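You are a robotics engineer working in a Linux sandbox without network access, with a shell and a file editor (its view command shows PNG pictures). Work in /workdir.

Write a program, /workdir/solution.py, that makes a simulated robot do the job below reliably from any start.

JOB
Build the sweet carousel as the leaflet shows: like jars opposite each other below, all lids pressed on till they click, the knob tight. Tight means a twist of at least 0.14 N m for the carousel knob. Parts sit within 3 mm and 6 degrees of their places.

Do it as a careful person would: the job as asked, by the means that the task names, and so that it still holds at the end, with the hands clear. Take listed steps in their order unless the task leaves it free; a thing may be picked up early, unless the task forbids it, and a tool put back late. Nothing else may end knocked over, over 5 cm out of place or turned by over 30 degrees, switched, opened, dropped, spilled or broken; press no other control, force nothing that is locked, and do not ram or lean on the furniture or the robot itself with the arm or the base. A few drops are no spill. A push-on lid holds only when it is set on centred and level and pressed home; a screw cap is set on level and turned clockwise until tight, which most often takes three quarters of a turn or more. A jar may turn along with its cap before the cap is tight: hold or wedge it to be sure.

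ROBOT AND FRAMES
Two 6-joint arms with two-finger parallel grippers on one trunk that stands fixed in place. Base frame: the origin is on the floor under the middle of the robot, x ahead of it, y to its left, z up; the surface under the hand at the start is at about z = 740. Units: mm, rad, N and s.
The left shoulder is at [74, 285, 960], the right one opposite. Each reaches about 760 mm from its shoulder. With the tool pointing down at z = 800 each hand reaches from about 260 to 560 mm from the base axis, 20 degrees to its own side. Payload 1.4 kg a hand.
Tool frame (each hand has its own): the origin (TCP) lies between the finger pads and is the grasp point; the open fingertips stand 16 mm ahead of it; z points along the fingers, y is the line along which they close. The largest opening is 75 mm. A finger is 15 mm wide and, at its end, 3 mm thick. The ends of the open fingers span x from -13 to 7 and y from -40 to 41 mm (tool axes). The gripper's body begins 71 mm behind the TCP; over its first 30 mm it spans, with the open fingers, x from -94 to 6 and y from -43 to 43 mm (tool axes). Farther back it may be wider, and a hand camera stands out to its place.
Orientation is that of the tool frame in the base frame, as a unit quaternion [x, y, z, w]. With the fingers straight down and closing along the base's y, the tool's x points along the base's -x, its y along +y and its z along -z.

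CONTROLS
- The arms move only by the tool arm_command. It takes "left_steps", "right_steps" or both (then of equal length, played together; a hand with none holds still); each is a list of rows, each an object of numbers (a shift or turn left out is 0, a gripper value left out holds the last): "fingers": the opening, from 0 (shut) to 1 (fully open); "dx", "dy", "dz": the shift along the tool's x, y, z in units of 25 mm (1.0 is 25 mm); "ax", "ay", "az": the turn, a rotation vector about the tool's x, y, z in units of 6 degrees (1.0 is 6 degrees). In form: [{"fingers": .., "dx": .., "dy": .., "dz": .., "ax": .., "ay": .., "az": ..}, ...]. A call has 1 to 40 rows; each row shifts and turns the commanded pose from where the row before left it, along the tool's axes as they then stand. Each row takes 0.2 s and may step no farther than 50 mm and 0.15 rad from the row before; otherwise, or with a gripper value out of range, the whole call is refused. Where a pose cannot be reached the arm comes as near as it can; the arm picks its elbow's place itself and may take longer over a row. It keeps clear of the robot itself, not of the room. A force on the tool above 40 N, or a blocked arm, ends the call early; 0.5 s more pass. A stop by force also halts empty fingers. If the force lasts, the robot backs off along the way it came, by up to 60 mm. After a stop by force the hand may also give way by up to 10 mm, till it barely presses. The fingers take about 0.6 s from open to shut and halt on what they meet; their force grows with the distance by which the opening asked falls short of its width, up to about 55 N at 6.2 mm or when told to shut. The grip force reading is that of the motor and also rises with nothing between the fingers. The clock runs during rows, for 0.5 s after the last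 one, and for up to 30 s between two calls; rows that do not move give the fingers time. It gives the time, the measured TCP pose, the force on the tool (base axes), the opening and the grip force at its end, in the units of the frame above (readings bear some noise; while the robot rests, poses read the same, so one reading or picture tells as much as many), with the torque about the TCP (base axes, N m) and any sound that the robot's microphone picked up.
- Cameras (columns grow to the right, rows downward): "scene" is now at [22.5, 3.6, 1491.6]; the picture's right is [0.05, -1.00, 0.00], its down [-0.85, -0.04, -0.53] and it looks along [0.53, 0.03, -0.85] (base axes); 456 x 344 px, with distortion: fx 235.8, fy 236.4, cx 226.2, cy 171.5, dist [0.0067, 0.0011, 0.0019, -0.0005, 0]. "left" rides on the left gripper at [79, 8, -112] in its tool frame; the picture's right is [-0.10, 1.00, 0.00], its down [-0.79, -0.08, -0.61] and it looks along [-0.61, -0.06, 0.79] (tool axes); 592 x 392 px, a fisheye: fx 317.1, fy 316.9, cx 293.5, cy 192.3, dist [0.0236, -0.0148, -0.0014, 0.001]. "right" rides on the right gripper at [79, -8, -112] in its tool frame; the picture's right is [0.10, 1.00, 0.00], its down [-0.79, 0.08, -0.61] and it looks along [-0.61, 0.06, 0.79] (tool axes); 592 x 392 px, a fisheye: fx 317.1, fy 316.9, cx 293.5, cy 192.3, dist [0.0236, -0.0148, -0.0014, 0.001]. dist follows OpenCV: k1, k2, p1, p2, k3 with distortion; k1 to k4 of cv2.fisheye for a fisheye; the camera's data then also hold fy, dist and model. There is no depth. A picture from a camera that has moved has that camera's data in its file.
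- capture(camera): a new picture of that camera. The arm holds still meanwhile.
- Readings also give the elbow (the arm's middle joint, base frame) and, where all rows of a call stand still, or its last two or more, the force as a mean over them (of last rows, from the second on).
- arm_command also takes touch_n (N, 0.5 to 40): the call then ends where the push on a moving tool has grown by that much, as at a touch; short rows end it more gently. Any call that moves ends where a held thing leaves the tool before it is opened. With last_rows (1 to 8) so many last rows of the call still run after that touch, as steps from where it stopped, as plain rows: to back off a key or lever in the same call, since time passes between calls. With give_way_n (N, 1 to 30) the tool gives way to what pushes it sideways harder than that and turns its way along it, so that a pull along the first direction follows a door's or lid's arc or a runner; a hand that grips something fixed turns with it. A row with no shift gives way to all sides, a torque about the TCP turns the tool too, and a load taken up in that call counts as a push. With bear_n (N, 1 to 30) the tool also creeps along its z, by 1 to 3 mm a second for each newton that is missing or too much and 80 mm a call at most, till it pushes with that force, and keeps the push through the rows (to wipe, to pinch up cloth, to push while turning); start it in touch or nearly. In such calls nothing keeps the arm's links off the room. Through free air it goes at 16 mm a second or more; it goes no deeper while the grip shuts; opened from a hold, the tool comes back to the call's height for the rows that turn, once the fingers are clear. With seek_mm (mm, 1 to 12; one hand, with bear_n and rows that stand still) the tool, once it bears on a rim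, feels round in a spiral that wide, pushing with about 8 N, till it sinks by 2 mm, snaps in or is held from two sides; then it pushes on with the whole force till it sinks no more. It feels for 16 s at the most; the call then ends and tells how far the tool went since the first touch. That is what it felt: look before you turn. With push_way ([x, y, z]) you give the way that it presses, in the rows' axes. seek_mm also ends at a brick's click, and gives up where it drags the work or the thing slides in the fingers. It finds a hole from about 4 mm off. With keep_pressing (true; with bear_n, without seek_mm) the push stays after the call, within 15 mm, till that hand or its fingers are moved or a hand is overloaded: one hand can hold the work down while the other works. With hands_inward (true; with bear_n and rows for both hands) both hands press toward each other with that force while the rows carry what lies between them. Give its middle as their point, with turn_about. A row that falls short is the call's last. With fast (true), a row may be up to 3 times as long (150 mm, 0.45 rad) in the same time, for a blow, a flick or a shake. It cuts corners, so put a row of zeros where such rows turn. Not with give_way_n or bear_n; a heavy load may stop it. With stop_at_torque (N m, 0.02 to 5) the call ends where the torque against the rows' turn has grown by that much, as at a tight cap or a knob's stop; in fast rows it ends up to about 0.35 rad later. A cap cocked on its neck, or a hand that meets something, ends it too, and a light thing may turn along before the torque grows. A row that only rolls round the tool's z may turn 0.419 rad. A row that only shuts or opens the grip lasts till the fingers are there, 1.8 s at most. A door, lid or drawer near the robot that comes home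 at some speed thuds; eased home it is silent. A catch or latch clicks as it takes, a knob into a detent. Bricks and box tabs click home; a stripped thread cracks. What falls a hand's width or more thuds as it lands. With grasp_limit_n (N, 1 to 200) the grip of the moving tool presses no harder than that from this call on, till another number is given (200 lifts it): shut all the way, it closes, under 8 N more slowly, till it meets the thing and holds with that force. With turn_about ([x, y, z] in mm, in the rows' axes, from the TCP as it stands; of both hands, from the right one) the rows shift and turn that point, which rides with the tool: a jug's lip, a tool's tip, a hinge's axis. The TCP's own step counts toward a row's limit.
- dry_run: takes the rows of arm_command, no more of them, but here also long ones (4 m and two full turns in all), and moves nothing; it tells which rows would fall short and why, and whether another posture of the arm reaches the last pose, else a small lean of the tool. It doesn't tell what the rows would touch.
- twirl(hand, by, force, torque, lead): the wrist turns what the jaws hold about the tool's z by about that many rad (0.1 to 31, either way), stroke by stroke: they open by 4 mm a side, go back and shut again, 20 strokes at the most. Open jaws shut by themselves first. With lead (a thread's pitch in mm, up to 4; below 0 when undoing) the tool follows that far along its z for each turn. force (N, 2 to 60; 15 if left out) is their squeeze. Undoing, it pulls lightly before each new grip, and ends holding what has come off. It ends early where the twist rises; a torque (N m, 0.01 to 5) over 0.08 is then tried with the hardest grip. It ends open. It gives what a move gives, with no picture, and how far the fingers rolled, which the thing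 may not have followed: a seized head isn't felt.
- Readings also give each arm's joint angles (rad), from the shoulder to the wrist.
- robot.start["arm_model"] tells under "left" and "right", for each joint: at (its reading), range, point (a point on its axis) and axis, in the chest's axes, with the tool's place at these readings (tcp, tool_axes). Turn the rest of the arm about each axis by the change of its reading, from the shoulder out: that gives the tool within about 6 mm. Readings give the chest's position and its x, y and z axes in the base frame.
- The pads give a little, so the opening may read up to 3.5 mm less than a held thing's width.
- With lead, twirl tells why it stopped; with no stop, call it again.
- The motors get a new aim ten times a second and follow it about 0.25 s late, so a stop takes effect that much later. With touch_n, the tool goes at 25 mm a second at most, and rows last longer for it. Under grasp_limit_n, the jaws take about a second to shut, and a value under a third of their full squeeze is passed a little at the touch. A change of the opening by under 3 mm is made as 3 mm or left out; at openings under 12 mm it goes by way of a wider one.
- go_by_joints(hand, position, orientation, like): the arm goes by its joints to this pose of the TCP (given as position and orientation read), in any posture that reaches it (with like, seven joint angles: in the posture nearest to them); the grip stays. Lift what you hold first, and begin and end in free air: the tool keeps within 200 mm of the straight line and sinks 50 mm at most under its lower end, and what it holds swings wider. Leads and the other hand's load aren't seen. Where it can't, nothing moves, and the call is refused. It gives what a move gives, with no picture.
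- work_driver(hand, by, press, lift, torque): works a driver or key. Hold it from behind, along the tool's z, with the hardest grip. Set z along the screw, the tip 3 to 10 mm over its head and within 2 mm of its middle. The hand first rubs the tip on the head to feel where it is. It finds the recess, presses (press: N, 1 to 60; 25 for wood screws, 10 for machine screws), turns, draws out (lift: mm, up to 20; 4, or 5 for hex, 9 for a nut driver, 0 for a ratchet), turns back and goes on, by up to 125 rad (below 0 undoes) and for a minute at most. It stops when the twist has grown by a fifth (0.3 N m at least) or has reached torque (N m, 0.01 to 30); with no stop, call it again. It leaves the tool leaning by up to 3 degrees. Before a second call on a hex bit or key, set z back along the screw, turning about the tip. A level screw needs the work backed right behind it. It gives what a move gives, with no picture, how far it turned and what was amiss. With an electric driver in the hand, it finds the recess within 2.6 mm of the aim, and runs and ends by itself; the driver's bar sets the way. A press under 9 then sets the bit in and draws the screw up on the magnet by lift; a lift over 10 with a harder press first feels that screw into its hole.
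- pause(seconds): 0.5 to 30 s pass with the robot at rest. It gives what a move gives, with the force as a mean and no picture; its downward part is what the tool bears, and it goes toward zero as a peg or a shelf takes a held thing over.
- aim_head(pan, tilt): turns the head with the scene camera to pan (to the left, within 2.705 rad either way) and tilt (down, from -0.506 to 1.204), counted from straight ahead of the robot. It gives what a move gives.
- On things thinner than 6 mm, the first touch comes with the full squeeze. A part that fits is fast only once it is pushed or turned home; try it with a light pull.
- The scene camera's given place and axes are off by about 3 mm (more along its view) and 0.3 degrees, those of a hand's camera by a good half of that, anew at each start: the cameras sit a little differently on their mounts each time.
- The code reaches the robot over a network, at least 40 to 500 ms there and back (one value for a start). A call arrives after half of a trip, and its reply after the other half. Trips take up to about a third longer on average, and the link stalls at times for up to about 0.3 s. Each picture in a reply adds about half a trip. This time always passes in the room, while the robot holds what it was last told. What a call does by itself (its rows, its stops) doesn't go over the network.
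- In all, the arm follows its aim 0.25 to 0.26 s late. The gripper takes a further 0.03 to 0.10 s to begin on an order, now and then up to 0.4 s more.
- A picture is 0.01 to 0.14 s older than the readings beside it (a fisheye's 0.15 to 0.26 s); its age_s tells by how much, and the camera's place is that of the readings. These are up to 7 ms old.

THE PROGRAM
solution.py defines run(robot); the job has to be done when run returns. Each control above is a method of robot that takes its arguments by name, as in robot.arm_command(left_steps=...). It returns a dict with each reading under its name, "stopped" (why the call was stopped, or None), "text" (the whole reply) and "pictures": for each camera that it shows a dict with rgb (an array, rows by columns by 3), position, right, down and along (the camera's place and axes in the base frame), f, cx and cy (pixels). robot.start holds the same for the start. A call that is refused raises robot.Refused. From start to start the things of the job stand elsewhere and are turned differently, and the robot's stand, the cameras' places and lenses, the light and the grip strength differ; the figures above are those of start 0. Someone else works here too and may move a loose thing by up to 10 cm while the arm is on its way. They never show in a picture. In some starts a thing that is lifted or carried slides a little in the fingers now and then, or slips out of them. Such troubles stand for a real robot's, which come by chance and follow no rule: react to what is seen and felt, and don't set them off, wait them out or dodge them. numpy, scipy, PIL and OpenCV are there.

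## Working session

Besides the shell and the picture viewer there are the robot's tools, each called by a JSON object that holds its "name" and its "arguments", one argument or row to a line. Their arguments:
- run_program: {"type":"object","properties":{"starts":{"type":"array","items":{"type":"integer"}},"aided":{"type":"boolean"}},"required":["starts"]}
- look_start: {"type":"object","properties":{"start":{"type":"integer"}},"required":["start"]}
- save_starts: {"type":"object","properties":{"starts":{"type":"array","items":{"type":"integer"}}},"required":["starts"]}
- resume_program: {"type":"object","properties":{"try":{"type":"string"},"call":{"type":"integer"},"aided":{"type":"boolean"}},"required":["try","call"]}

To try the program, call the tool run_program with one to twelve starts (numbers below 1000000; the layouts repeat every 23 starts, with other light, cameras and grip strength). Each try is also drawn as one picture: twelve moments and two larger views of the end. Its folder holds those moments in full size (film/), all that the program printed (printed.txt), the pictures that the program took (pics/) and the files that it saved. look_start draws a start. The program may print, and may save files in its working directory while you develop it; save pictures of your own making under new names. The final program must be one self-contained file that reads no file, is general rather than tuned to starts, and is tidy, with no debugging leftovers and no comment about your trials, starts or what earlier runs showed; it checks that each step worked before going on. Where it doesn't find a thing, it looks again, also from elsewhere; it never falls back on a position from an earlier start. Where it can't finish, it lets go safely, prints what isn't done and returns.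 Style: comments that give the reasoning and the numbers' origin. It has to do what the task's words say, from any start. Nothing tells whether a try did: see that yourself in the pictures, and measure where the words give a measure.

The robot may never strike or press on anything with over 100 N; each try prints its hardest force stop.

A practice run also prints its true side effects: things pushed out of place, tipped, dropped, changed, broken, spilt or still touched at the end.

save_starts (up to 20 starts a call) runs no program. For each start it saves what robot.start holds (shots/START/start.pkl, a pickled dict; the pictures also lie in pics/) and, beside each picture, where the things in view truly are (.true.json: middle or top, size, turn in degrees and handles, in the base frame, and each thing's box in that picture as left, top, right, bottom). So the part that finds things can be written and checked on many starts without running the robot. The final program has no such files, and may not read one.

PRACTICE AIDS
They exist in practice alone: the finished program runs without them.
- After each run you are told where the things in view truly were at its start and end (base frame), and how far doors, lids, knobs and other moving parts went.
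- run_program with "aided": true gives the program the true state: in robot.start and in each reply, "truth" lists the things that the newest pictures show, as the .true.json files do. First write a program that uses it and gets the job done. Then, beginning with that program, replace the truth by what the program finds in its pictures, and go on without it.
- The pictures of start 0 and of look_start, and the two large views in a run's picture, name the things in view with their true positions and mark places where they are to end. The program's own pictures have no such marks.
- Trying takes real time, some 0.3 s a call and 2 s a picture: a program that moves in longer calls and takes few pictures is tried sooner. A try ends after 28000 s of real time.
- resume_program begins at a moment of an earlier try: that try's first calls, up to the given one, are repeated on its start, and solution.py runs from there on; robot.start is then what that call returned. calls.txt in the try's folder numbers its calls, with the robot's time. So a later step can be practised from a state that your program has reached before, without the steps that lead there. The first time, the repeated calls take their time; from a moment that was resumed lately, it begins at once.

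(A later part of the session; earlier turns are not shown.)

```bash
cd /workdir; cat src/a_base.py src/b_parts.py
```

```text
"""Builds the sweet carousel in the order of its leaflet.

The arms' readings are several millimetres and degrees off, while the holes leave well under a millimetre of play.
So one Kalman filter holds the errors of both arms and all cameras together with the pose of every part, and each
picture refines it through the parts' edges. Every step is planned from that filter and checked in a new picture.
Units are mm, rad and N; a pose is a 4x4 matrix in the base frame.
"""
import itertools
from collections import namedtuple
from contextlib import contextmanager

import cv2
import numpy as np
from scipy.spatial import ConvexHull
from scipy.spatial.transform import Rotation

TABLE = 740.0
UP = np.array([0.0, 0.0, 1.0])
DEG = np.pi / 180


class Trouble(Exception):
    """A step did not work; the text says what was seen or felt."""


# ---------------------------------------------------------------- geometry

def turn(axis, angle):
    """Rotation matrix about the x (0), y (1) or z (2) axis."""
    c, s = np.cos(angle), np.sin(angle)
    i, j = (axis + 1) % 3, (axis + 2) % 3
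    R = np.eye(3)
    R[i, i], R[i, j], R[j, i], R[j, j] = c, -s, s, c
    return R


def frame(p=(0, 0, 0), R=None):
    T = np.eye(4)
    T[:3, 3] = p
    if R is not None:
        T[:3, :3] = R
    return T


def invert(T):
    return frame(-T[:3, 3] @ T[:3, :3], T[:3, :3].T)


def apply(T, points):
    return np.asarray(points, float) @ T[:3, :3].T + T[:3, 3]


def nudge(step):
    """The pose change for three shifts followed by a rotation vector."""
    return frame(step[:3], cv2.Rodrigues(np.array(step[3:], float))[0])


def rotvec(R):
    return Rotation.from_matrix(R).as_rotvec()


def adjoint(T):
    """Takes a small motion in the axes of T to the same motion about the base origin."""
    A = np.zeros((6, 6))
    A[:3, :3] = A[3:, 3:] = T[:3, :3]
    A[:3, 3:] = np.cross(T[:3, 3], T[:3, :3].T).T
    return A


def shifted(T, by):
    return frame(T[:3, 3] + by, T[:3, :3])


def level(T):
    """T turned by the least angle that stands its z axis upright."""
    axis = np.cross(T[:3, 2], UP)
    return frame(T[:3, 3], nudge(np.r_[0, 0, 0, unit(axis) * tilt(T)])[:3, :3] @ T[:3, :3])


def tilt(T):
    return np.arccos(np.clip(T[2, 2], -1, 1))


def unit(v):
    return v / (np.linalg.norm(v, axis=-1, keepdims=True) + 1e-12)


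def ray(angle):
    """Level unit vectors at these bearings."""
    return np.stack([np.cos(angle), np.sin(angle), np.zeros_like(angle, dtype=float)], -1)


def bearing(v):
    return np.arctan2(v[..., 1], v[..., 0])


def apart(a, b):
    return np.hypot(a[..., 0] - b[..., 0], a[..., 1] - b[..., 1])


def wrap(angle, period=2 * np.pi):
    return (angle + period / 2) % period - period / 2


def cheapest(options):
    """Of tuples that begin with a cost, the one with the least."""
    return min(options, key=lambda option: option[0])


def attitude(heading, lean):
    """Tool axes with the fingers closing level, tipped from straight down by lean toward the bearing heading."""
    return turn(2, heading) @ turn(1, np.pi - lean)


# ---------------------------------------------------------------- kinematics
# The link lengths and joint ranges are those of robot.start["arm_model"]; the left arm mirrors the right one.

SIDE = {"left": -1, "right": 1}
UPPER_ARM, FOREARM, ELBOW_OFFSET, WRIST = 263.9, 244.7, 60.0, 71.8
FLANGE_TO_TCP = np.array([43.9, 0.0, 168.5])
Q_LOW = np.array([-2.58, -1.535, 0.035, -1.535, 0.035, -2.059])
Q_HIGH = np.array([3.02, 2.059, 3.054, 1.535, 3.106, 2.059])
# The plate that carries the arms, as the head's camera shows it: its front left top corner.
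PLATE = np.array([146.0, 420.0, 893.0])


def shoulder(hand):
    return np.array([60.0, -300.0 * SIDE[hand], 960.0])


def forward(hand, q):
    """The tool pose, and a point on each joint's axis with the direction of that axis."""
    m = SIDE[hand]
    R1 = turn(2, m * q[0])
    R2, R3, R4 = (R1 @ turn(1, a) for a in np.cumsum(q[1:4]))
    R5 = R4 @ turn(0, m * (q[4] - np.pi / 2))
    R6 = R5 @ turn(2, m * q[5])
    points = np.cumsum([shoulder(hand), 20.2 * R1[:, 0], UPPER_ARM * R2[:, 2],
                        R3 @ [-ELBOW_OFFSET, 0, FOREARM], WRIST * R4[:, 2], np.zeros(3)], 0)
    axes = np.array([m * UP, R1[:, 1], R1[:, 1], R1[:, 1], m * R4[:, 0], m * R5[:, 2]])
    return frame(points[5] + R6 @ FLANGE_TO_TCP, R6), points, axes


def inverse(hand, T):
    """Joint angles with the elbow up; beyond the arm's length they give the stretched arm."""
    m = SIDE[hand]
    w = apply(T, -FLANGE_TO_TCP) - shoulder(hand)
    A = turn(2, -bearing(w)) @ T[:3, :3]
    pitch = np.arctan2(A[0, 2], A[2, 2]) % (2 * np.pi)
    r = np.hypot(w[0], w[1]) - 20.2 - WRIST * np.sin(pitch)
    z = w[2] - WRIST * np.cos(pitch)
    a, b = UPPER_ARM, np.hypot(ELBOW_OFFSET, FOREARM)
    bend = np.arccos(np.clip((r * r + z * z - a * a - b * b) / (2 * a * b), -1, 1))
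    q2 = np.arctan2(r, z) - np.arctan2(b * np.sin(bend), a + b * np.cos(bend))
    q3 = bend + np.arctan2(ELBOW_OFFSET, FOREARM)
    return np.array([m * bearing(w), q2, q3, pitch - q2 - q3,
                     np.pi / 2 - m * np.arcsin(np.clip(A[1, 2], -1, 1)), m * np.arctan2(A[1, 0], A[1, 1])])


def joint_torques(points, axes, at, force):
    """Torques (N m) that a force at a point puts on the joints."""
    return (np.cross(at - points, force) * axes).sum(1) / 1000


# ---------------------------------------------------------------- the parts of the kit
# Sizes were measured in close pictures. A part's own frame has its origin in the middle of its underside.

# An edge is a circle (or the pair of side lines of a cylinder) across which a mix of the colour channels falls.
MIXES = dict(light=(1 / 3, 1 / 3, 1 / 3), dark=(-1 / 3, -1 / 3, -1 / 3), red=(1, -1, 0), shade=(1, 0, 0),
             yellow=(.5, .5, -1), green=(-.5, 1, -.5), purple=(0, -1, 1), blue=(-1, 0, 1), brass=(1, 0, -1),
             either=(0, 0, 0))
Edge = namedtuple("Edge", "form mix radius z z_top middle", defaults=(0.0, (0.0, 0.0)))

# solids: cylinders (radius, bottom, top). grip: the radius where it is taken, the fingertips' usual and greatest height.
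# patch: radius and height of a spot that shows the part's colour; tint: that spot's hue range (degrees), least
# saturation and range of brightness, all relative to the table top. weight: N. pockets: their places on a tier.
Kind = namedtuple("Kind", "count solids edges grip patch tint weight pockets", defaults=((),))


def tier(radius, hub_top, pockets, circle, pocket_radius, grip_height, weight):
    places = [circle * ray(2 * np.pi * i / pockets)[:2] for i in range(pockets)]
    edges = [Edge("top", "red", radius, 10), Edge("bottom", "red", radius, 0), Edge("hole", "shade", 5.1, hub_top)]
    edges += [Edge("hole", "shade", pocket_radius, 9.4, middle=place) for place in places]
    return Kind(1, [(radius, 0, 10), (13, 10, hub_top)], edges, (13, grip_height, hub_top - 12), (30, 10),
                (335, 375, .4, .6, 3), weight, places)


def jar(count, mix, hues, radius, height, label, weight):
    edges = [Edge("low", mix, radius, label[0]), Edge("high", mix, radius, label[1]), Edge("sides", mix, radius, *label)]
    return Kind(count, [(radius, 0, height - 11), (radius - 6, height - 11, height)], edges,
                (radius, .45 * height, height - 22), (radius, np.mean(label)), (*hues, .2, .5, 3.5), weight)


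def disc(mix, radius, height):
    return [Edge("top", mix, radius, height), Edge("bottom", mix, radius, 0), Edge("sides", mix, radius, 0, height)]


# In the order of the leaflet.
KINDS = {
    "foot": Kind(1, [(75, 0, 10), (13, 10, 35), (5, 35, 221)],
                 [Edge("top", "dark", 73.95, 8.4), Edge("bottom", "dark", 73.95, 0), Edge("sides", "either", 5, 120, 205),
                  Edge("sides", "either", 4, 207, 221)],
                 None, (50, 10), (0, 360, 0, .2, .95), 0),
    "washer": Kind(1, [(16, 0, 8)], disc("light", 15.9, 8) + [Edge("crease", "light", 16.1, 8), Edge("hole", "light", 5.4, 8)],
                   (16, 1.5, 3), (11, 8), (0, 360, 0, 1.5, 9), 0.1),
    "large tier": tier(97.6, 30, 4, 64.0, 28.2, 13, 2.6),
    "grape jar": jar(2, "purple", (240, 290), 27, 69, (21.7, 40.7), 1.15),
    "lemon jar": jar(2, "yellow", (42, 75), 27, 69, (21.7, 40.7), 1.15),
    "white lid": Kind(4, [(22, 0, 15)], [Edge("top", "light", 21.35, 15), Edge("crease", "light", 21.9, 13.8),
                                         Edge("bottom", "light", 22, 0), Edge("sides", "light", 22, 0, 14)],
                      (22, 3, 8), (0, 15), (0, 360, 0, 1.5, 9), 0.1),
    "sleeve": Kind(1, [(11, 0, 75)], [Edge("rim", "light", 11, 75), Edge("hole", "light", 5.3, 75), Edge("sides", "either", 11, 0, 75),
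                                      Edge("bottom", "either", 11, 0)],
                   (11, 45, 60), (8, 75), (0, 360, 0, .9, 9), 0.5),
    "small tier": tier(81.8, 60, 3, 53.1, 24.2, 30, 2.0),
    "knob": Kind(1, [(8.3, 0, 17), (13.5, 17, 32)],
                 [Edge("dome", "brass", 13.3, 28.7, 33.7), Edge("sides", "brass", 13.3, 17.5, 29),
                  Edge("bottom", "brass", 8.2, 0), Edge("sides", "brass", 8.2, 0, 17)],
                 (13.5, 15, 24), (5, 28), (25, 60, .4, .4, 4), 0.5),
    "mint jar": jar(3, "green", (115, 170), 23, 57, (17.4, 32.7), 0.7),
    "blue lid": Kind(3, [(19, 0, 14.5)], disc("blue", 18.6, 14.4), (19, 3, 8), (0, 14.4), (205, 238, .35, .8, 5), 0.1),
}

Outline = namedtuple("Outline", "points along outward mix length edge")


def outline(kind, eye):
    """Points on the edges of a part that show from the place eye, all in the part's own frame."""
    pieces = []
    for index, edge in enumerate(KINDS[kind].edges):
        if edge.form == "sides":
            n = max(2, int((edge.z_top - edge.z) / 5))
            graze = np.arccos(min(1, edge.radius / (np.hypot(eye[0], eye[1]) + 1e-9)))
            out = np.repeat(ray(bearing(eye) + np.array([graze, -graze])), n, 0)
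            points = edge.radius * out + np.outer(np.tile(np.linspace(edge.z, edge.z_top, n + 2)[1:-1], 2), UP)
            along, shows, length = 0 * out + UP, np.full(2 * n, graze > 1), (edge.z_top - edge.z) / (n + 1)
        else:
            n = int(np.clip(1.6 * edge.radius, 14, 90))
            out = ray(2 * np.pi * (np.arange(n) + .5) / n)
            points = edge.radius * out + [*edge.middle, edge.z]
            along, length = np.cross(UP, out), 2 * np.pi * edge.radius / n
            view = unit(eye - points)
            side, face = (view * out).sum(1), view[:, 2]
            if edge.form == "dome":
                # The silhouette of a flattened half ball climbs its far side until the surface faces across the view.
                rise = np.arctan2(-side * (edge.z_top - edge.z), face * edge.radius)[:, None]
                points = edge.radius * np.cos(rise) * out + (edge.z + (edge.z_top - edge.z) * np.sin(rise)) * UP
            # A rim is a silhouette where just one of the two surfaces that meet in it faces the camera.
            shows, out = {"top": ((side * face < 0) & (abs(side) > .05), out + UP),
                          "bottom": ((side * face > 0) & (abs(side) > .12), out - UP),
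                          "dome": ((side < -.1) & (face > .05), out + UP),
                          "crease": ((side > .2) & (face > .15), out),
                          "rim": (face > .25, out),
                          "hole": (face > .25, -out),
                          "low": (side > .2, 0 * out - UP),
                          "high": (side > .2, 0 * out + UP)}[edge.form]
        k = shows.sum()
        pieces.append((points[shows], along[shows], out[shows], np.tile(np.float32(MIXES[edge.mix]), (k, 1)),
                       np.full(k, length), np.full(k, index)))
    return Outline(*map(np.concatenate, zip(*pieces)))


# ---------------------------------------------------------------- what is believed, and how firmly

class Belief:
    """An error-state Kalman filter. Each owner holds its own best values and takes corrections through correct()."""

    def __init__(self):
        self.cov = np.zeros((0, 0))
        self.owners = []

    def add(self, owner, spread):
        n, k = len(self.cov), len(spread)
        self.cov = np.pad(self.cov, (0, k))
        self.owners.append(owner)
        owner.states = slice(n, n + k)
        self.loosen(owner, spread)

    def loosen(self, owner, spread):
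        self.cov[owner.states, owner.states] += np.diag(np.square(spread))

    def replace(self, states, mapping):
        """The errors of these states become the given linear mapping of all errors."""
        self.cov[states] = mapping @ self.cov
        self.cov[:, states] = self.cov @ mapping.T

    def learn(self, mapping, information, pull):
        """Takes in a measurement of mapping @ errors; pull is its information times the measured value."""
        spread = self.cov @ mapping.T
        gain = spread @ np.linalg.inv(np.eye(len(pull)) + information @ mapping @ spread)
        self.cov -= gain @ information @ spread.T
        self.cov = (self.cov + self.cov.T) / 2
        change = gain @ pull
        for owner in self.owners:
            owner.correct(change[owner.states])


class Node:
    """A frame that hangs on a parent (None: on the base frame), with six errors along and about its own axes."""

    def __init__(self, belief, parent, local, spread):
        self.belief, self.parent, self.local = belief, parent, local
        belief.add(self, spread)

    def pose(self):
        return self.parent.pose() @ self.local if self.parent else self.local

    def place(self):
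        return self.pose()[:3, 3]

    def motion(self):
        """How each error moves this frame, as a motion about the base origin."""
        J = self.parent.motion() if self.parent else np.zeros((6, len(self.belief.cov)))
        J[:, self.states] += adjoint(self.pose())
        return J

    def motion_against(self, other):
        """How each error moves this frame against another one, in this frame's axes."""
        return adjoint(invert(self.pose())) @ (self.motion() - (other.motion() if other else 0))

    def correct(self, change):
        self.local = self.local @ nudge(change)

    def hang(self, parent, pose, kept, spread):
        """Hangs the frame on a new parent at this pose. kept (6x6) says which of its errors remain."""
        mapping = kept @ self.motion_against(parent)
        self.parent, self.local = parent, invert(parent.pose()) @ pose if parent else pose
        self.belief.replace(self.states, mapping)
        self.belief.loosen(self, spread)

    def reset(self, parent, local, spread):
        """Hangs the frame on a parent anew and forgets what was known of it."""
        self.hang(parent, parent.pose() @ local if parent else local, np.zeros((6, 6)), spread)


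def play(across, up=0.0, tipped=0.0, spun=0.0):
    """The spread of a part's six errors, from mm and degrees."""
    return np.array([across, across, up, tipped * DEG, tipped * DEG, spun * DEG])


class Seat(namedtuple("Seat", "host spot catches play")):
    """A place for a part. spot: where its underside ends, in the frame of the host (None: on the table).
    catches: the heights above that at which it can catch on its way down. play: how loosely it sits there."""

    def place(self):
        return apply(self.host.pose(), self.spot) if self.host else np.array(self.spot)

    def tier(self):
        """The tier that the seat turns with, if any."""
        return self.host and next((part for part in self.host.chain() if part.kind.pockets), None)


class Part(Node):
    def __init__(self, belief, name):
        super().__init__(belief, None, np.eye(4), np.zeros(6))
        self.name, self.kind = name, KINDS[name]
        self.sighting = None    # how it matched the newest picture; None if it was hidden there
        self.credit = 0         # recent pictures that showed it on the table, less those that did not
        self.origin = None      # its find (kind, camera, place), till a second picture has shown it
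        self.lost = False       # clearly missing from where it was believed to be
        self.seat = None        # where it was last let go
        self.fitted = False     # seen to sit properly in its seat on the carousel
        self.clicked = False    # a lid that was heard to click on its jar
        self.fast = False       # a lid that is pressed home, or the knob when it is tight
        self.attempts = []      # the arm and the lean of each attempt to bring it somewhere
        self.moves = 0          # how often it was moved out of the carousel's way
        self.failures = 0       # attempts to make it fast that did not work

    def chain(self):
        """This part and those that bear it, from the top down."""
        return [self] + (self.parent.chain() if isinstance(self.parent, Part) else [])

    def grudge(self, arm, lean):
        """A cost for taking it as before, so that an attempt that did not work is varied."""
        return sum(.4 + .4 * (lean == earlier) for taker, earlier in self.attempts if taker is arm)

    def settle(self, slack=0):
        """Expects the part in its seat again, as loosely as it sits there and by this slack more."""
        host, pose = self.seat.host, self.pose()
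        spin = turn(2, bearing((invert(host.pose()) @ pose if host else pose)[:3, 0]))
        spot = self.seat.spot if host else [*pose[:2, 3], TABLE]
        self.reset(host, frame(spot, spin), self.seat.play + slack)

    def spin_unknown(self):
        last = self.states.stop - 1
        return len(self.kind.pockets) > 0 and self.belief.cov[last, last] > (6 * DEG) ** 2

    def spin_by(self, angle, doubt):
        """The part has turned about its axis by this angle, give or take so many degrees."""
        kept = np.diag([1, 1, 1, 1, 1, 0]) @ adjoint(frame(R=turn(2, -angle)))
        self.hang(self.parent, self.pose() @ frame(R=turn(2, angle)), kept, play(0, spun=doubt))

    @contextmanager
    def turned(self, angle):
        """Imagines the part, and all that it carries, turned by this angle for a moment."""
        local = self.local
        self.local = local @ frame(R=turn(2, angle))
        try:
            yield
        finally:
            self.local = local
```

```bash
cd /workdir; cat src/c_vision.py src/d_arm.py
```

```text
# ---------------------------------------------------------------- pictures

# No single picture of a part is trusted beyond the accuracy of the part's model.
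MODEL_ACCURACY = play(.15, .15, .3, .2)


def camera_frame(picture):
    u, _, v = np.linalg.svd(np.array([picture["right"], picture["down"], picture["along"]], float).T)
    return frame(picture["position"], u @ v)


class Shot:
    """One picture with its lens. blocked marks the pixels that the camera's own gripper covers."""

    def __init__(self, picture, camera):
        self.camera = camera
        self.image = np.asarray(picture["rgb"], np.float32)
        self.focal = np.array([picture["f"], picture.get("fy", picture["f"])])
        self.centre = np.array([picture["cx"], picture["cy"]])
        self.lens = np.r_[picture.get("dist", ()), np.zeros(5)]
        self.fisheye = picture.get("model") == "fisheye"
        self.size = np.array(self.image.shape[1::-1])
        self.blocked = np.zeros(self.image.shape[:2], np.uint8)
        self.accuracy = MODEL_ACCURACY
        smooth = cv2.GaussianBlur(self.image, (0, 0), 1.3 if self.fisheye else .8)
        self.slopes = [cv2.Sobel(smooth, cv2.CV_32F, 1 - i, i) / 8 for i in (0, 1)]

    def pixels(self, X):
        """Pixels of points given in the camera's frame (OpenCV's two lens models)."""
        k = self.lens
        if self.fisheye:
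            r = np.hypot(X[..., 0], X[..., 1]) + 1e-9
            t = np.arctan2(r, X[..., 2])
            flat = X[..., :2] * (t * np.polyval([k[3], k[2], k[1], k[0], 1], t * t) / r)[..., None]
        else:
            x, y = (X[..., i] / np.maximum(X[..., 2], 1e-3) for i in (0, 1))
            r2 = x * x + y * y
            grow = np.polyval([k[4], k[1], k[0], 1], r2)
            flat = np.stack([x * grow + 2 * k[2] * x * y + k[3] * (r2 + 2 * x * x),
                             y * grow + 2 * k[3] * x * y + k[2] * (r2 + 2 * y * y)], -1)
        return flat * self.focal + self.centre

    def project(self, points):
        return self.pixels(apply(invert(self.camera.pose()), points))

    def overlooks(self, places):
        """Whether it looks down on these places by over 20 degrees. A flatter view confuses height with distance."""
        eye = self.camera.place()
        return eye[2] - TABLE > np.tan(20 * DEG) * apart(places, eye)

    def shows(self, uv, fingers_too=True):
        inside = ((uv > 3) & (uv < self.size - 4)).all(-1)
        u, v = np.moveaxis(np.clip(uv, 0, self.size - 1).astype(int), -1, 0)
        return inside & (self.blocked[v, u] < (1 if fingers_too else 2))

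    @staticmethod
    def sample(image, uv):
        flat = np.pad(uv.reshape(-1, 2), ((0, -(uv.size // 2) % 256), (0, 0))).astype(np.float32).reshape(-1, 256, 2)
        values = cv2.remap(image, flat, None, cv2.INTER_CUBIC, borderMode=cv2.BORDER_REPLICATE)
        return values.reshape(-1, 3)[:uv.size // 2].reshape(*uv.shape[:-1], 3)

    def trace(self, T, line):
        """For an outline at pose T: its pixels, their outward normals, the length of edge (px) that each stands for,
        and how each pixel moves (2x6) with the part's six errors."""
        to_camera = invert(self.camera.pose()) @ T
        X = apply(to_camera, line.points)
        uv = self.pixels(X)
        rate = np.stack([self.pixels(X + .1 * axis) - uv for axis in to_camera[:3, :3].T], -1) / .1
        tangent, outward = (np.einsum("nij,nj->ni", rate, v) for v in (line.along, line.outward))
        normal = unit(tangent[:, ::-1] * [1, -1])
        normal *= np.sign((normal * outward).sum(1))[:, None]
        rate = np.concatenate([rate, np.cross(line.points[:, None], rate)], -1)
        return np.where(X[:, 2:] > 20, uv, -99), normal, np.linalg.norm(tangent, axis=1) * line.length, rate

    def edge_strength(self, uv, normal, mix):
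        """From -1 to 1: how well the picture's slope at each pixel suits an edge with this normal."""
        across = -sum(self.sample(self.slopes[i], uv) * normal[..., i:i + 1] for i in (0, 1))
        # Slopes of 10 grey levels a pixel are clear edges; an edge of unknown sign counts for less.
        return np.where(mix.any(-1), np.tanh((across * mix).sum(-1) / 10), np.tanh(abs(across).mean(-1) / 10) - .3)

    def edge_offsets(self, uv, normal, mix, reach):
        """How far along its normal each edge point truly lies (px, to a tenth or so), and the contrast there."""
        steps = np.arange(-reach - 1, reach + 1.01, .5)
        across = uv[:, None] + steps[:, None] * normal[:, None]
        profile = sum(self.sample(self.image, across + k * (normal[:, ::-1] * [1, -1])[:, None]) for k in (-1, 0, 1)) / 3
        fall = profile[:, :-4] + profile[:, 1:-3] - profile[:, 3:-1] - profile[:, 4:]
        fall = np.where(mix.any(1)[:, None], (fall * mix[:, None]).sum(2), abs(fall).mean(2))
        steps = steps[2:-2]
        peak = (fall[:, 1:-1] >= fall[:, :-2]) & (fall[:, 1:-1] > fall[:, 2:])
        i = 1 + np.argmax(np.where(peak, fall[:, 1:-1], -1) * np.exp(-(steps[1:-1] / reach) ** 2), 1)
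        rows = np.arange(len(i))
        a, b, c = (fall[rows, i + k] for k in (-1, 0, 1))
        return steps[i] + np.clip(.25 * (a - c) / np.minimum(a - 2 * b + c, -1e-3), -.5, .5), b * peak[rows, i - 1]


def hidden(eye, points, parts, balls):
    """Which points are hidden from the eye by these parts, these balls (x, y, z, radius) or the robot's plate."""
    distance = np.linalg.norm(points - eye, axis=1)[:, None]
    ways = (points - eye) / distance
    along = ways @ (balls[:, :3] - eye).T
    miss = ((balls[:, :3] - eye) ** 2).sum(1) - along ** 2
    covered = ((miss < balls[:, 3] ** 2) & (along > 0) & (along < distance)).any(1)
    crossing = eye + ways * (PLATE[2] - eye[2]) / (ways[:, 2:] + 1e-9)
    covered |= (eye[2] > PLATE[2]) & (points[:, 2] < PLATE[2]) & (crossing[:, 0] < PLATE[0] + 6) & (abs(crossing[:, 1]) < PLATE[1] + 6)
    for part, T, margin in parts:
        e, d = (eye - T[:3, 3]) @ T[:3, :3], ways @ T[:3, :3] + 1e-9
        radius, bottom, top = (np.array(part.kind.solids) + [margin, -margin, margin]).T
        a, b = (d[:, :2] ** 2).sum(1)[:, None], (d[:, :2] @ e[:2])[:, None]
        root = b * b - a * (e[:2] @ e[:2] - radius ** 2)
        half = np.sqrt(np.maximum(root, 0))
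        caps = np.sort([(bottom - e[2]) / d[:, 2:], (top - e[2]) / d[:, 2:]], 0)
        enter, leave = np.maximum((-b - half) / a, caps[0]), np.minimum((half - b) / a, caps[1])
        covered |= ((root > 0) & (enter < leave) & (leave > 0) & (enter < distance - 3)).any(1)
    return covered


# step: the part's six errors; share: the part of the visible outline that was found; length: of that outline (px).
Sighting = namedtuple("Sighting", "step information pull share length surprise")


def fit_outline(shot, T, line, cov, held=False):
    """Fits an outline, believed at pose T with covariance cov, to the picture. None if too little of it shows."""

    def solve(information, pull):
        return cov @ np.linalg.solve(np.eye(6) + information @ cov, pull)

    uv, normal, length, rate = shot.trace(T, line)
    shows = shot.shows(uv, not held)
    if shows.sum() < 10 or length[shows].sum() < 16:
        return None

    # First the outline is tried on a grid of poses, up to three standard deviations along each way in which its
    # errors move it across itself. The grid is 1.5 px fine, or coarser if that would take over 4000 poses.
    some = np.flatnonzero(shows)[::1 + shows.sum() // 70]
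    variances, ways = np.linalg.eigh(cov)
    root = ways * np.sqrt(np.maximum(variances, 0))
    _, sizes, modes = np.linalg.svd(np.einsum("ni,nij->nj", normal[some], rate[some]) @ root / np.sqrt(len(some)))
    counts = next(n for n in (np.floor(3 * sizes / fine) for fine in 1.5 * 1.2 ** np.arange(60)) if (2 * n + 1).prod() < 4000)
    tries = np.stack(np.meshgrid(*(np.arange(-n, n + 1) * 3 / (n + .5) for n in counts)), -1).reshape(-1, 6)
    odds = (tries ** 2).sum(1)
    steps = tries[odds < 13] @ modes @ root.T
    tried = uv[some] + np.einsum("nij,hj->hni", rate[some], steps)
    score = (shot.edge_strength(tried, normal[some], line.mix[some]) * shot.shows(tried, not held)).mean(1)
    step = steps[np.argmax(score - .012 * odds[odds < 13])]

    # Then each edge point looks for its edge, in ever narrower strips, and the pose follows by least squares.
    for reach in (6, 4, 3, 2, 2) if shot.fisheye else (3, 2, 2):
        uv, normal, length, rate = shot.trace(T @ nudge(step), line)
        shows = shot.shows(uv, not held)
        if shows.sum() < 10:
            return None
        offset, contrast = shot.edge_offsets(uv[shows], normal[shows], line.mix[shows], reach)
        rows = np.einsum("ni,nij->nj", normal[shows], rate[shows])
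        signed = line.mix[shows].any(1)
        # Points scatter by about 0.4 px, and those nearer than 3 px to each other share their noise.
        weight = (np.clip(contrast / 30, 0, 1) ** 2 * np.minimum(length[shows] / 3, 1) * np.where(signed, 1, .4)
                  / (1 + (offset / (reach / 3)) ** 2) ** 2 / .4 ** 2)
        # Blur and sharpening make a whole outline look up to 0.2 px too wide or narrow; that is averaged out.
        weights = np.diag(weight) - np.outer(weight, weight) / (weight.sum() + 1 / .2 ** 2)
        information, pull = rows.T @ weights @ rows, rows.T @ weights @ (offset + rows @ step)
        damping = np.linalg.inv(np.eye(6) + information * shot.accuracy ** 2)
        information, pull = damping @ information, damping @ pull
        step = solve(information, pull)
    counted = length[shows] * np.where(signed, 1, .3)
    found = (abs(offset) < 1) & (contrast > 10)
    surprise = step @ (pull - information @ step)
    return Sighting(step, information, pull, counted[found].sum() / counted.sum(), counted.sum(), surprise)


def tinted(colours, tint):
    """Which of these colours (relative to the table top's) suit a kind's tint."""
    hue, saturation, value = cv2.cvtColor(np.float32(np.maximum(colours, 0))[None], cv2.COLOR_RGB2HSV)[0].T
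    first, last, least, darkest, brightest = tint
    # Kinds without a colour of their own must be nearly grey.
    right = ((hue - first) % 360 <= last - first) & (saturation > least) if least else saturation < .33
    return right & (value > darkest) & (value < brightest)


def candidates(shot, name, places, table_colour):
    """Those of the places on the table at which the picture shows the colour and outline of this kind, best first."""
    kind, eye = KINDS[name], shot.camera.pose()[:3, 3]
    toward = ray(bearing(eye - places))
    uv = shot.project(places + kind.patch[0] * toward + kind.patch[1] * UP)
    places = places[shot.shows(uv) & tinted(shot.sample(shot.image, uv) / table_colour, kind.tint)]
    if not len(places):
        return []
    # The parts are round, so one outline, turned toward the camera, does for all places.
    line = outline(name, np.array([np.median(apart(places, eye)), 0, eye[2] - TABLE]))
    some = np.flatnonzero((line.edge < 3) & line.mix.any(1))
    some = some[::1 + len(some) // 40]
    if len(some) < 6:
        return []
    turns = Rotation.from_rotvec(np.outer(bearing(eye - places), UP)).as_matrix()
    uv, ahead, outside = (shot.project(places[:, None] + np.einsum("gij,nj->gni", turns, (line.points + by)[some]))
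                          for by in (0, .2 * line.along, .2 * line.outward))
    normal = unit((ahead - uv)[..., ::-1] * [1, -1])
    normal *= np.sign((normal * (outside - uv)).sum(-1))[..., None]
    score = (shot.edge_strength(uv, normal, line.mix[some]) * shot.shows(uv)).mean(1)
    best = []
    while len(best) < kind.count + 6 and score.max() > .2:
        best.append((score.max(), places[score.argmax()]))
        score[apart(places, best[-1][1]) < 1.5 * kind.solids[0][0] + 5] = 0
    return best


# ---------------------------------------------------------------- an arm

FULL_OPENING = 75.0
FINGERTIP = np.array([6.5, 0, 16])      # the corner of the fingers that is lowest when the tool leans
# The joints are springs (N m / rad) with dry friction, so each stops short of its command by a dead band (rad).
STIFFNESS = np.array([80, 80, 80, 10, 10, 10.0])
DEAD_BAND = np.array([3.5, 11, 10, 7, 4.5, 5]) / 1000
# Mean and spread of the error model: the stand's shift (mm) and tilt; each joint's zero; the links' bending per N m
# at joints 2 to 5; each joint's backlash; and a small rest in each joint that changes as the arm moves on.
ARM_ERRORS = np.r_[np.zeros(12), .001, .002, .006, .004, np.full(6, -.001), np.zeros(6)]
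ARM_SPREADS = np.r_[6, 4, 4, .012, .018, .005, np.full(6, .035), .003, .003, .006, .008, np.full(6, .0015), np.full(6, .0015)]


def blob(middle, radius=0.0, half_height=0.0, rounding=0.0):
    """Everything that can collide is an upright cylinder with a rounded skin; a ball is one of no size."""
    return [*middle, radius, half_height, rounding]


def gaps(a, b):
    """The distance between each of the blobs a and each of the blobs b; below zero where they overlap."""
    a, b = a[:, None], b[None]
    across = apart(a, b) - a[..., 3] - b[..., 3]
    up = abs(a[..., 2] - b[..., 2]) - a[..., 4] - b[..., 4]
    return (np.hypot(np.maximum(across, 0), np.maximum(up, 0)) + np.minimum(np.maximum(across, up), 0)
            - a[..., 5] - b[..., 5])


def finger_balls():
    """One finger, its inner face at y = 0: a wedge 15 mm wide and 3 thick at its end, 70 wide and 22 thick at its root."""
    balls = []
    for z in (14.5, 6, -3, -13, -25, -39, -54):
        r = np.interp(z, (-55, 14.5), (11, 1.5))
        near, far = 7 - r, np.interp(z, (-62, -43, -11, 15), (-66, -52, -31, -8.6)) + r
        balls += [(x, r, z, r) for x in np.linspace(near, far, 3 if z > -10 else 4)]
    return np.array(balls)


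FINGER = finger_balls()
# The camera's stalk, the gripper's body as the task gives it, and the motor behind it.
BODY = np.array([(x, 0, -125, 9) for x in (50, 30, 10)] + [(x, y, -80, 15) for x in (-79, -56, -32, -9) for y in (-28, 0, 28)]
                + [(x, y, -67, 4) for x in (-90, -44, 2) for y in (-39, -13, 13, 39)]
                + [(-44, 0, -125, 36), (-44, 0, -168, 40), (-110, 0, -168, 38)], float)


class Arm:
    """Knows where its tool truly is, as far as the belief does, and moves it there."""

    def __init__(self, robot, belief, hand):
        self.robot, self.belief, self.hand = robot, belief, hand
        self.errors = ARM_ERRORS.copy()
        belief.add(self, ARM_SPREADS)
        self.held, self.heard = None, ""
        self.adrift = False                 # a row fell short, so the robot's aim is no longer the one kept here
        self.sense = np.zeros(6)            # which way each joint last moved, from -1 to 1
        self.dead_band, self.bias = DEAD_BAND.copy(), np.zeros(6)
        self.q = None
        self.read(robot.start)
        self.command, self.aim = self.q.copy(), self.read_pose
        self.mount = invert(self.read_pose) @ camera_frame(robot.start["pictures"][hand])
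        self.camera = Node(belief, self, self.mount, play(1.6, 2, .2, .2))
        self.body = np.vstack([[*apply(self.mount, [0, 0, -6]), 17], BODY])

    def read(self, reply):
        self.read_pose = frame(reply[self.hand + "_position"],
                               Rotation.from_quat(reply[self.hand + "_orientation"]).as_matrix())
        self.opening = reply[self.hand + "_gripper_width"]
        self.heard += str(reply.get("heard") or "")
        self.set_joints(inverse(self.hand, self.read_pose))

    def set_joints(self, q):
        if self.q is not None:
            # The model's small rest is forgotten over a third of a radian of joint travel.
            kept, rest = np.exp(-np.linalg.norm(q - self.q) / .35), slice(self.states.stop - 6, self.states.stop)
            self.errors[-6:] *= kept
            self.belief.replace(rest, kept * np.eye(len(self.belief.cov))[rest])
            self.belief.cov[rest, rest] += np.diag((1 - kept ** 2) * ARM_SPREADS[-6:] ** 2)
        self.q, self.known = q, None

    def correct(self, change):
        self.errors += change
        self.known = None

    def load(self, q, push=0.0):
        """Joint torques from the weight of what is held, and from pushing down with the fingertips."""
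        T, points, axes = forward(self.hand, q)
        weight = self.held.kind.weight if self.held else 0
        return joint_torques(points, axes, apply(T, [0, 0, 8] if self.held else FINGERTIP), (push - weight) * UP)

    def effects(self, q):
        """How the true joint angles depend on the errors that follow the stand's."""
        T, points, axes = forward(self.hand, q)
        torque = self.load(q)
        # Rough weights (N) of the upper arm, forearm, wrist and gripper, each borne by the joints before it.
        for joints, at, weight in ((2, points[1:3].mean(0), 15), (3, points[2:4].mean(0), 10),
                                   (4, points[4], 9), (5, points[5] + 80 * T[:3, 2], 7)):
            torque[:joints] += joint_torques(points, axes, at, -weight * UP)[:joints]
        return np.hstack([np.eye(6), np.diag(torque)[:, 1:5], np.diag(self.sense), np.eye(6)])

    def stand(self):
        return frame(shoulder(self.hand)) @ nudge(self.errors[:6]) @ frame(-shoulder(self.hand))

    def pose(self):
        if self.known is None:
            self.known = self.stand() @ forward(self.hand, self.q + self.effects(self.q) @ self.errors[6:])[0]
        return self.known

    def motion(self):
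        effects = self.effects(self.q)
        _, points, axes = forward(self.hand, self.q + effects @ self.errors[6:])
        J = np.zeros((6, len(self.belief.cov)))
        J[:, self.states] = np.hstack([adjoint(frame(shoulder(self.hand))),
                                       adjoint(self.stand()) @ np.vstack([np.cross(points, axes).T, axes.T]) @ effects])
        return J

    def joints_for(self, T):
        """The joint readings at which the tool truly stands at T."""
        q = inverse(self.hand, invert(self.stand()) @ T)
        return q - self.effects(q) @ self.errors[6:]

    def room_in_joints(self, T):
        """How far (rad) the joints stay from their stops at T. An elbow within 0.2 rad of straight counts as one."""
        q = inverse(self.hand, invert(self.stand()) @ T) - self.errors[6:12]
        return min((q - Q_LOW).min(), (Q_HIGH - q).min(), q[2] - .45)

    def balls(self, T, opening):
        """The fingers and the rest of the arm as balls (x, y, z, radius), with the tool at T."""
        fingers = np.vstack([(FINGER + [0, opening / 2, 0, 0]) * [1, side, 1, 1] for side in (1, -1)])
        _, points, _ = forward(self.hand, inverse(self.hand, T))
        links = [(*(points[i] + u * (points[i + 1] - points[i])), 48) for i in (1, 2) for u in (.25, .5, .75, 1)]
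        fingers, body = (np.c_[apply(T, b[:, :3]), b[:, 3]] for b in (fingers, self.body))
        return fingers, np.vstack([body, links])

    def send(self, commands, opening=None, **options):
        """Plays these joint commands, one a row, as steps of the commanded pose."""
        for first in range(0, len(commands), 40):
            rows = []
            for self.command in commands[first:first + 40]:
                goal = forward(self.hand, self.command)[0]
                step = invert(self.aim) @ goal
                # A row may hold 50 mm and 0.15 rad.
                n = int(max(np.linalg.norm(step[:3, 3]) / 49, np.linalg.norm(rotvec(step[:3, :3])) / .147)) + 1
                piece = rotvec(step[:3, :3]) / n
                for i in range(n):
                    shift = step[:3, 3] @ nudge(np.r_[0, 0, 0, i * piece])[:3, :3] / n
                    rows.append(dict(zip(("dx", "dy", "dz", "ax", "ay", "az"), np.r_[shift / 25, piece / (6 * DEG)].tolist())))
                self.aim = goal
            if opening is not None:
                rows[0]["fingers"] = float(np.clip(opening / FULL_OPENING, 0, 1))
            for start in range(0, len(rows), 40):
                reply = self.robot.arm_command(**{self.hand + "_steps": rows[start:start + 40]}, **options)
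                self.read(reply)
                self.adrift |= "out of reach" in reply["text"]
                if reply["stopped"]:
                    self.stop(f"was stopped: {reply['stopped']}")
        return reply

    def stop(self, why):
        """The arm did not get where it was sent; further rows count from where it is."""
        self.command, self.aim = self.q.copy(), self.read_pose
        self.sense[:] = 0
        raise Trouble(f"the {self.hand} arm {why}")

    def anchor(self):
        """Rows are only steps, but a move by joints sets the robot's aim outright."""
        try:
            self.read(self.robot.go_by_joints(hand=self.hand, position=self.aim[:3, 3].tolist(),
                                              orientation=Rotation.from_matrix(self.aim[:3, :3]).as_quat().tolist(),
                                              like=np.insert(self.command, 2, 0).tolist()))
        except self.robot.Refused:
            self.stop("can't reach that far")
        self.adrift = False

    def follow(self, poses, opening=None, free=True, push=0.0, rest=1):
        """Moves through these true tool poses, pushing down with so many newtons (one figure, or one for each pose).
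        Each joint is commanded ahead by its dead band and by its give under the load. What is still missing after
        a move in free air improves those allowances."""
        # A row that only moves the fingers lasts till they are there.
        commands, before = [] if opening is None else [self.command], self.q
        for T, newtons in zip(poses, np.broadcast_to(push, len(poses))):
            q = self.joints_for(T)
            self.sense = np.clip(self.sense + (q - before) / .003, -1, 1)
            commands.append(q + self.bias + self.dead_band * self.sense - self.load(q, newtons) / STIFFNESS)
            before = q
        reply = self.send(commands + commands[-1:] * rest, opening)
        if free and self.adrift:
            self.anchor()
        elif free:
            missing = before - self.q
            self.bias = np.clip(self.bias + np.where(abs(missing) > .02, .8, .3) * missing, -.04, .04)
            self.dead_band = np.clip(self.dead_band + .12 * np.clip(missing, -.01, .01) * self.sense, 0, 2 * DEAD_BAND)
        return reply

    def move(self, T, step=12, **options):
        """A straight move that starts and ends gently, with rows of this many mm at the most."""
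        start = self.pose()
        return self.follow(eased(lambda u: between(start, T, u), start, T, step), **options)

    def strength(self, T):
        """The hardest push (N) at T: an arm counts as blocked once its command runs 130 mm or 0.43 rad ahead."""
        q = self.joints_for(T)
        step = invert(forward(self.hand, q)[0]) @ forward(self.hand, q - self.load(q, 20) / STIFFNESS)[0]
        return 20 * min(125 / np.linalg.norm(step[:3, 3]), .41 / np.linalg.norm(rotvec(step[:3, :3])))

    def grip(self, opening, **options):
        return self.send([self.command] * 2, opening, **options)


def between(A, B, u):
    return frame(A[:3, 3] + u * (B[:3, 3] - A[:3, 3]), A[:3, :3] @ nudge(np.r_[0, 0, 0, u * rotvec(A[:3, :3].T @ B[:3, :3])])[:3, :3])


def pace(steps):
    """Shares up to 1 on a cosine's pace, for a way that is so many of its longest steps long."""
    n = max(3, int(np.ceil(np.pi / 2 * steps)))
    return (1 - np.cos(np.pi * np.arange(1, n + 1) / n)) / 2


def eased(path, A, B, step):
    """Poses along path(0..1) from A to B; a radian of turning counts as 300 mm."""
    length = max(np.linalg.norm(B[:3, 3] - A[:3, 3]), 300 * np.linalg.norm(rotvec(A[:3, :3].T @ B[:3, :3])))
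    return [path(u) for u in pace(length / step)]


def swung(hand, A, B, u):
    """The pose at the share u of a swing about the shoulder from A to B; it stays in reach where both ends are."""
    hub = frame(shoulder(hand))
    a, b = (bearing(T[:3, 3] - hub[:3, 3]) for T in (A, B))
    flat_a, flat_b = (frame(R=turn(2, -angle)) @ invert(hub) @ T for angle, T in ((a, A), (b, B)))
    flat = between(flat_a, flat_b, u)
    # Far out it keeps to the chord, since an arc would bulge toward whatever stands behind the parts.
    flat[0, 3] = max(min(flat[0, 3], 350), flat[0, 3] * np.cos((b - a) / 2) / np.cos((b - a) * (u - .5)))
    return hub @ frame(R=turn(2, a + u * (b - a))) @ flat
```

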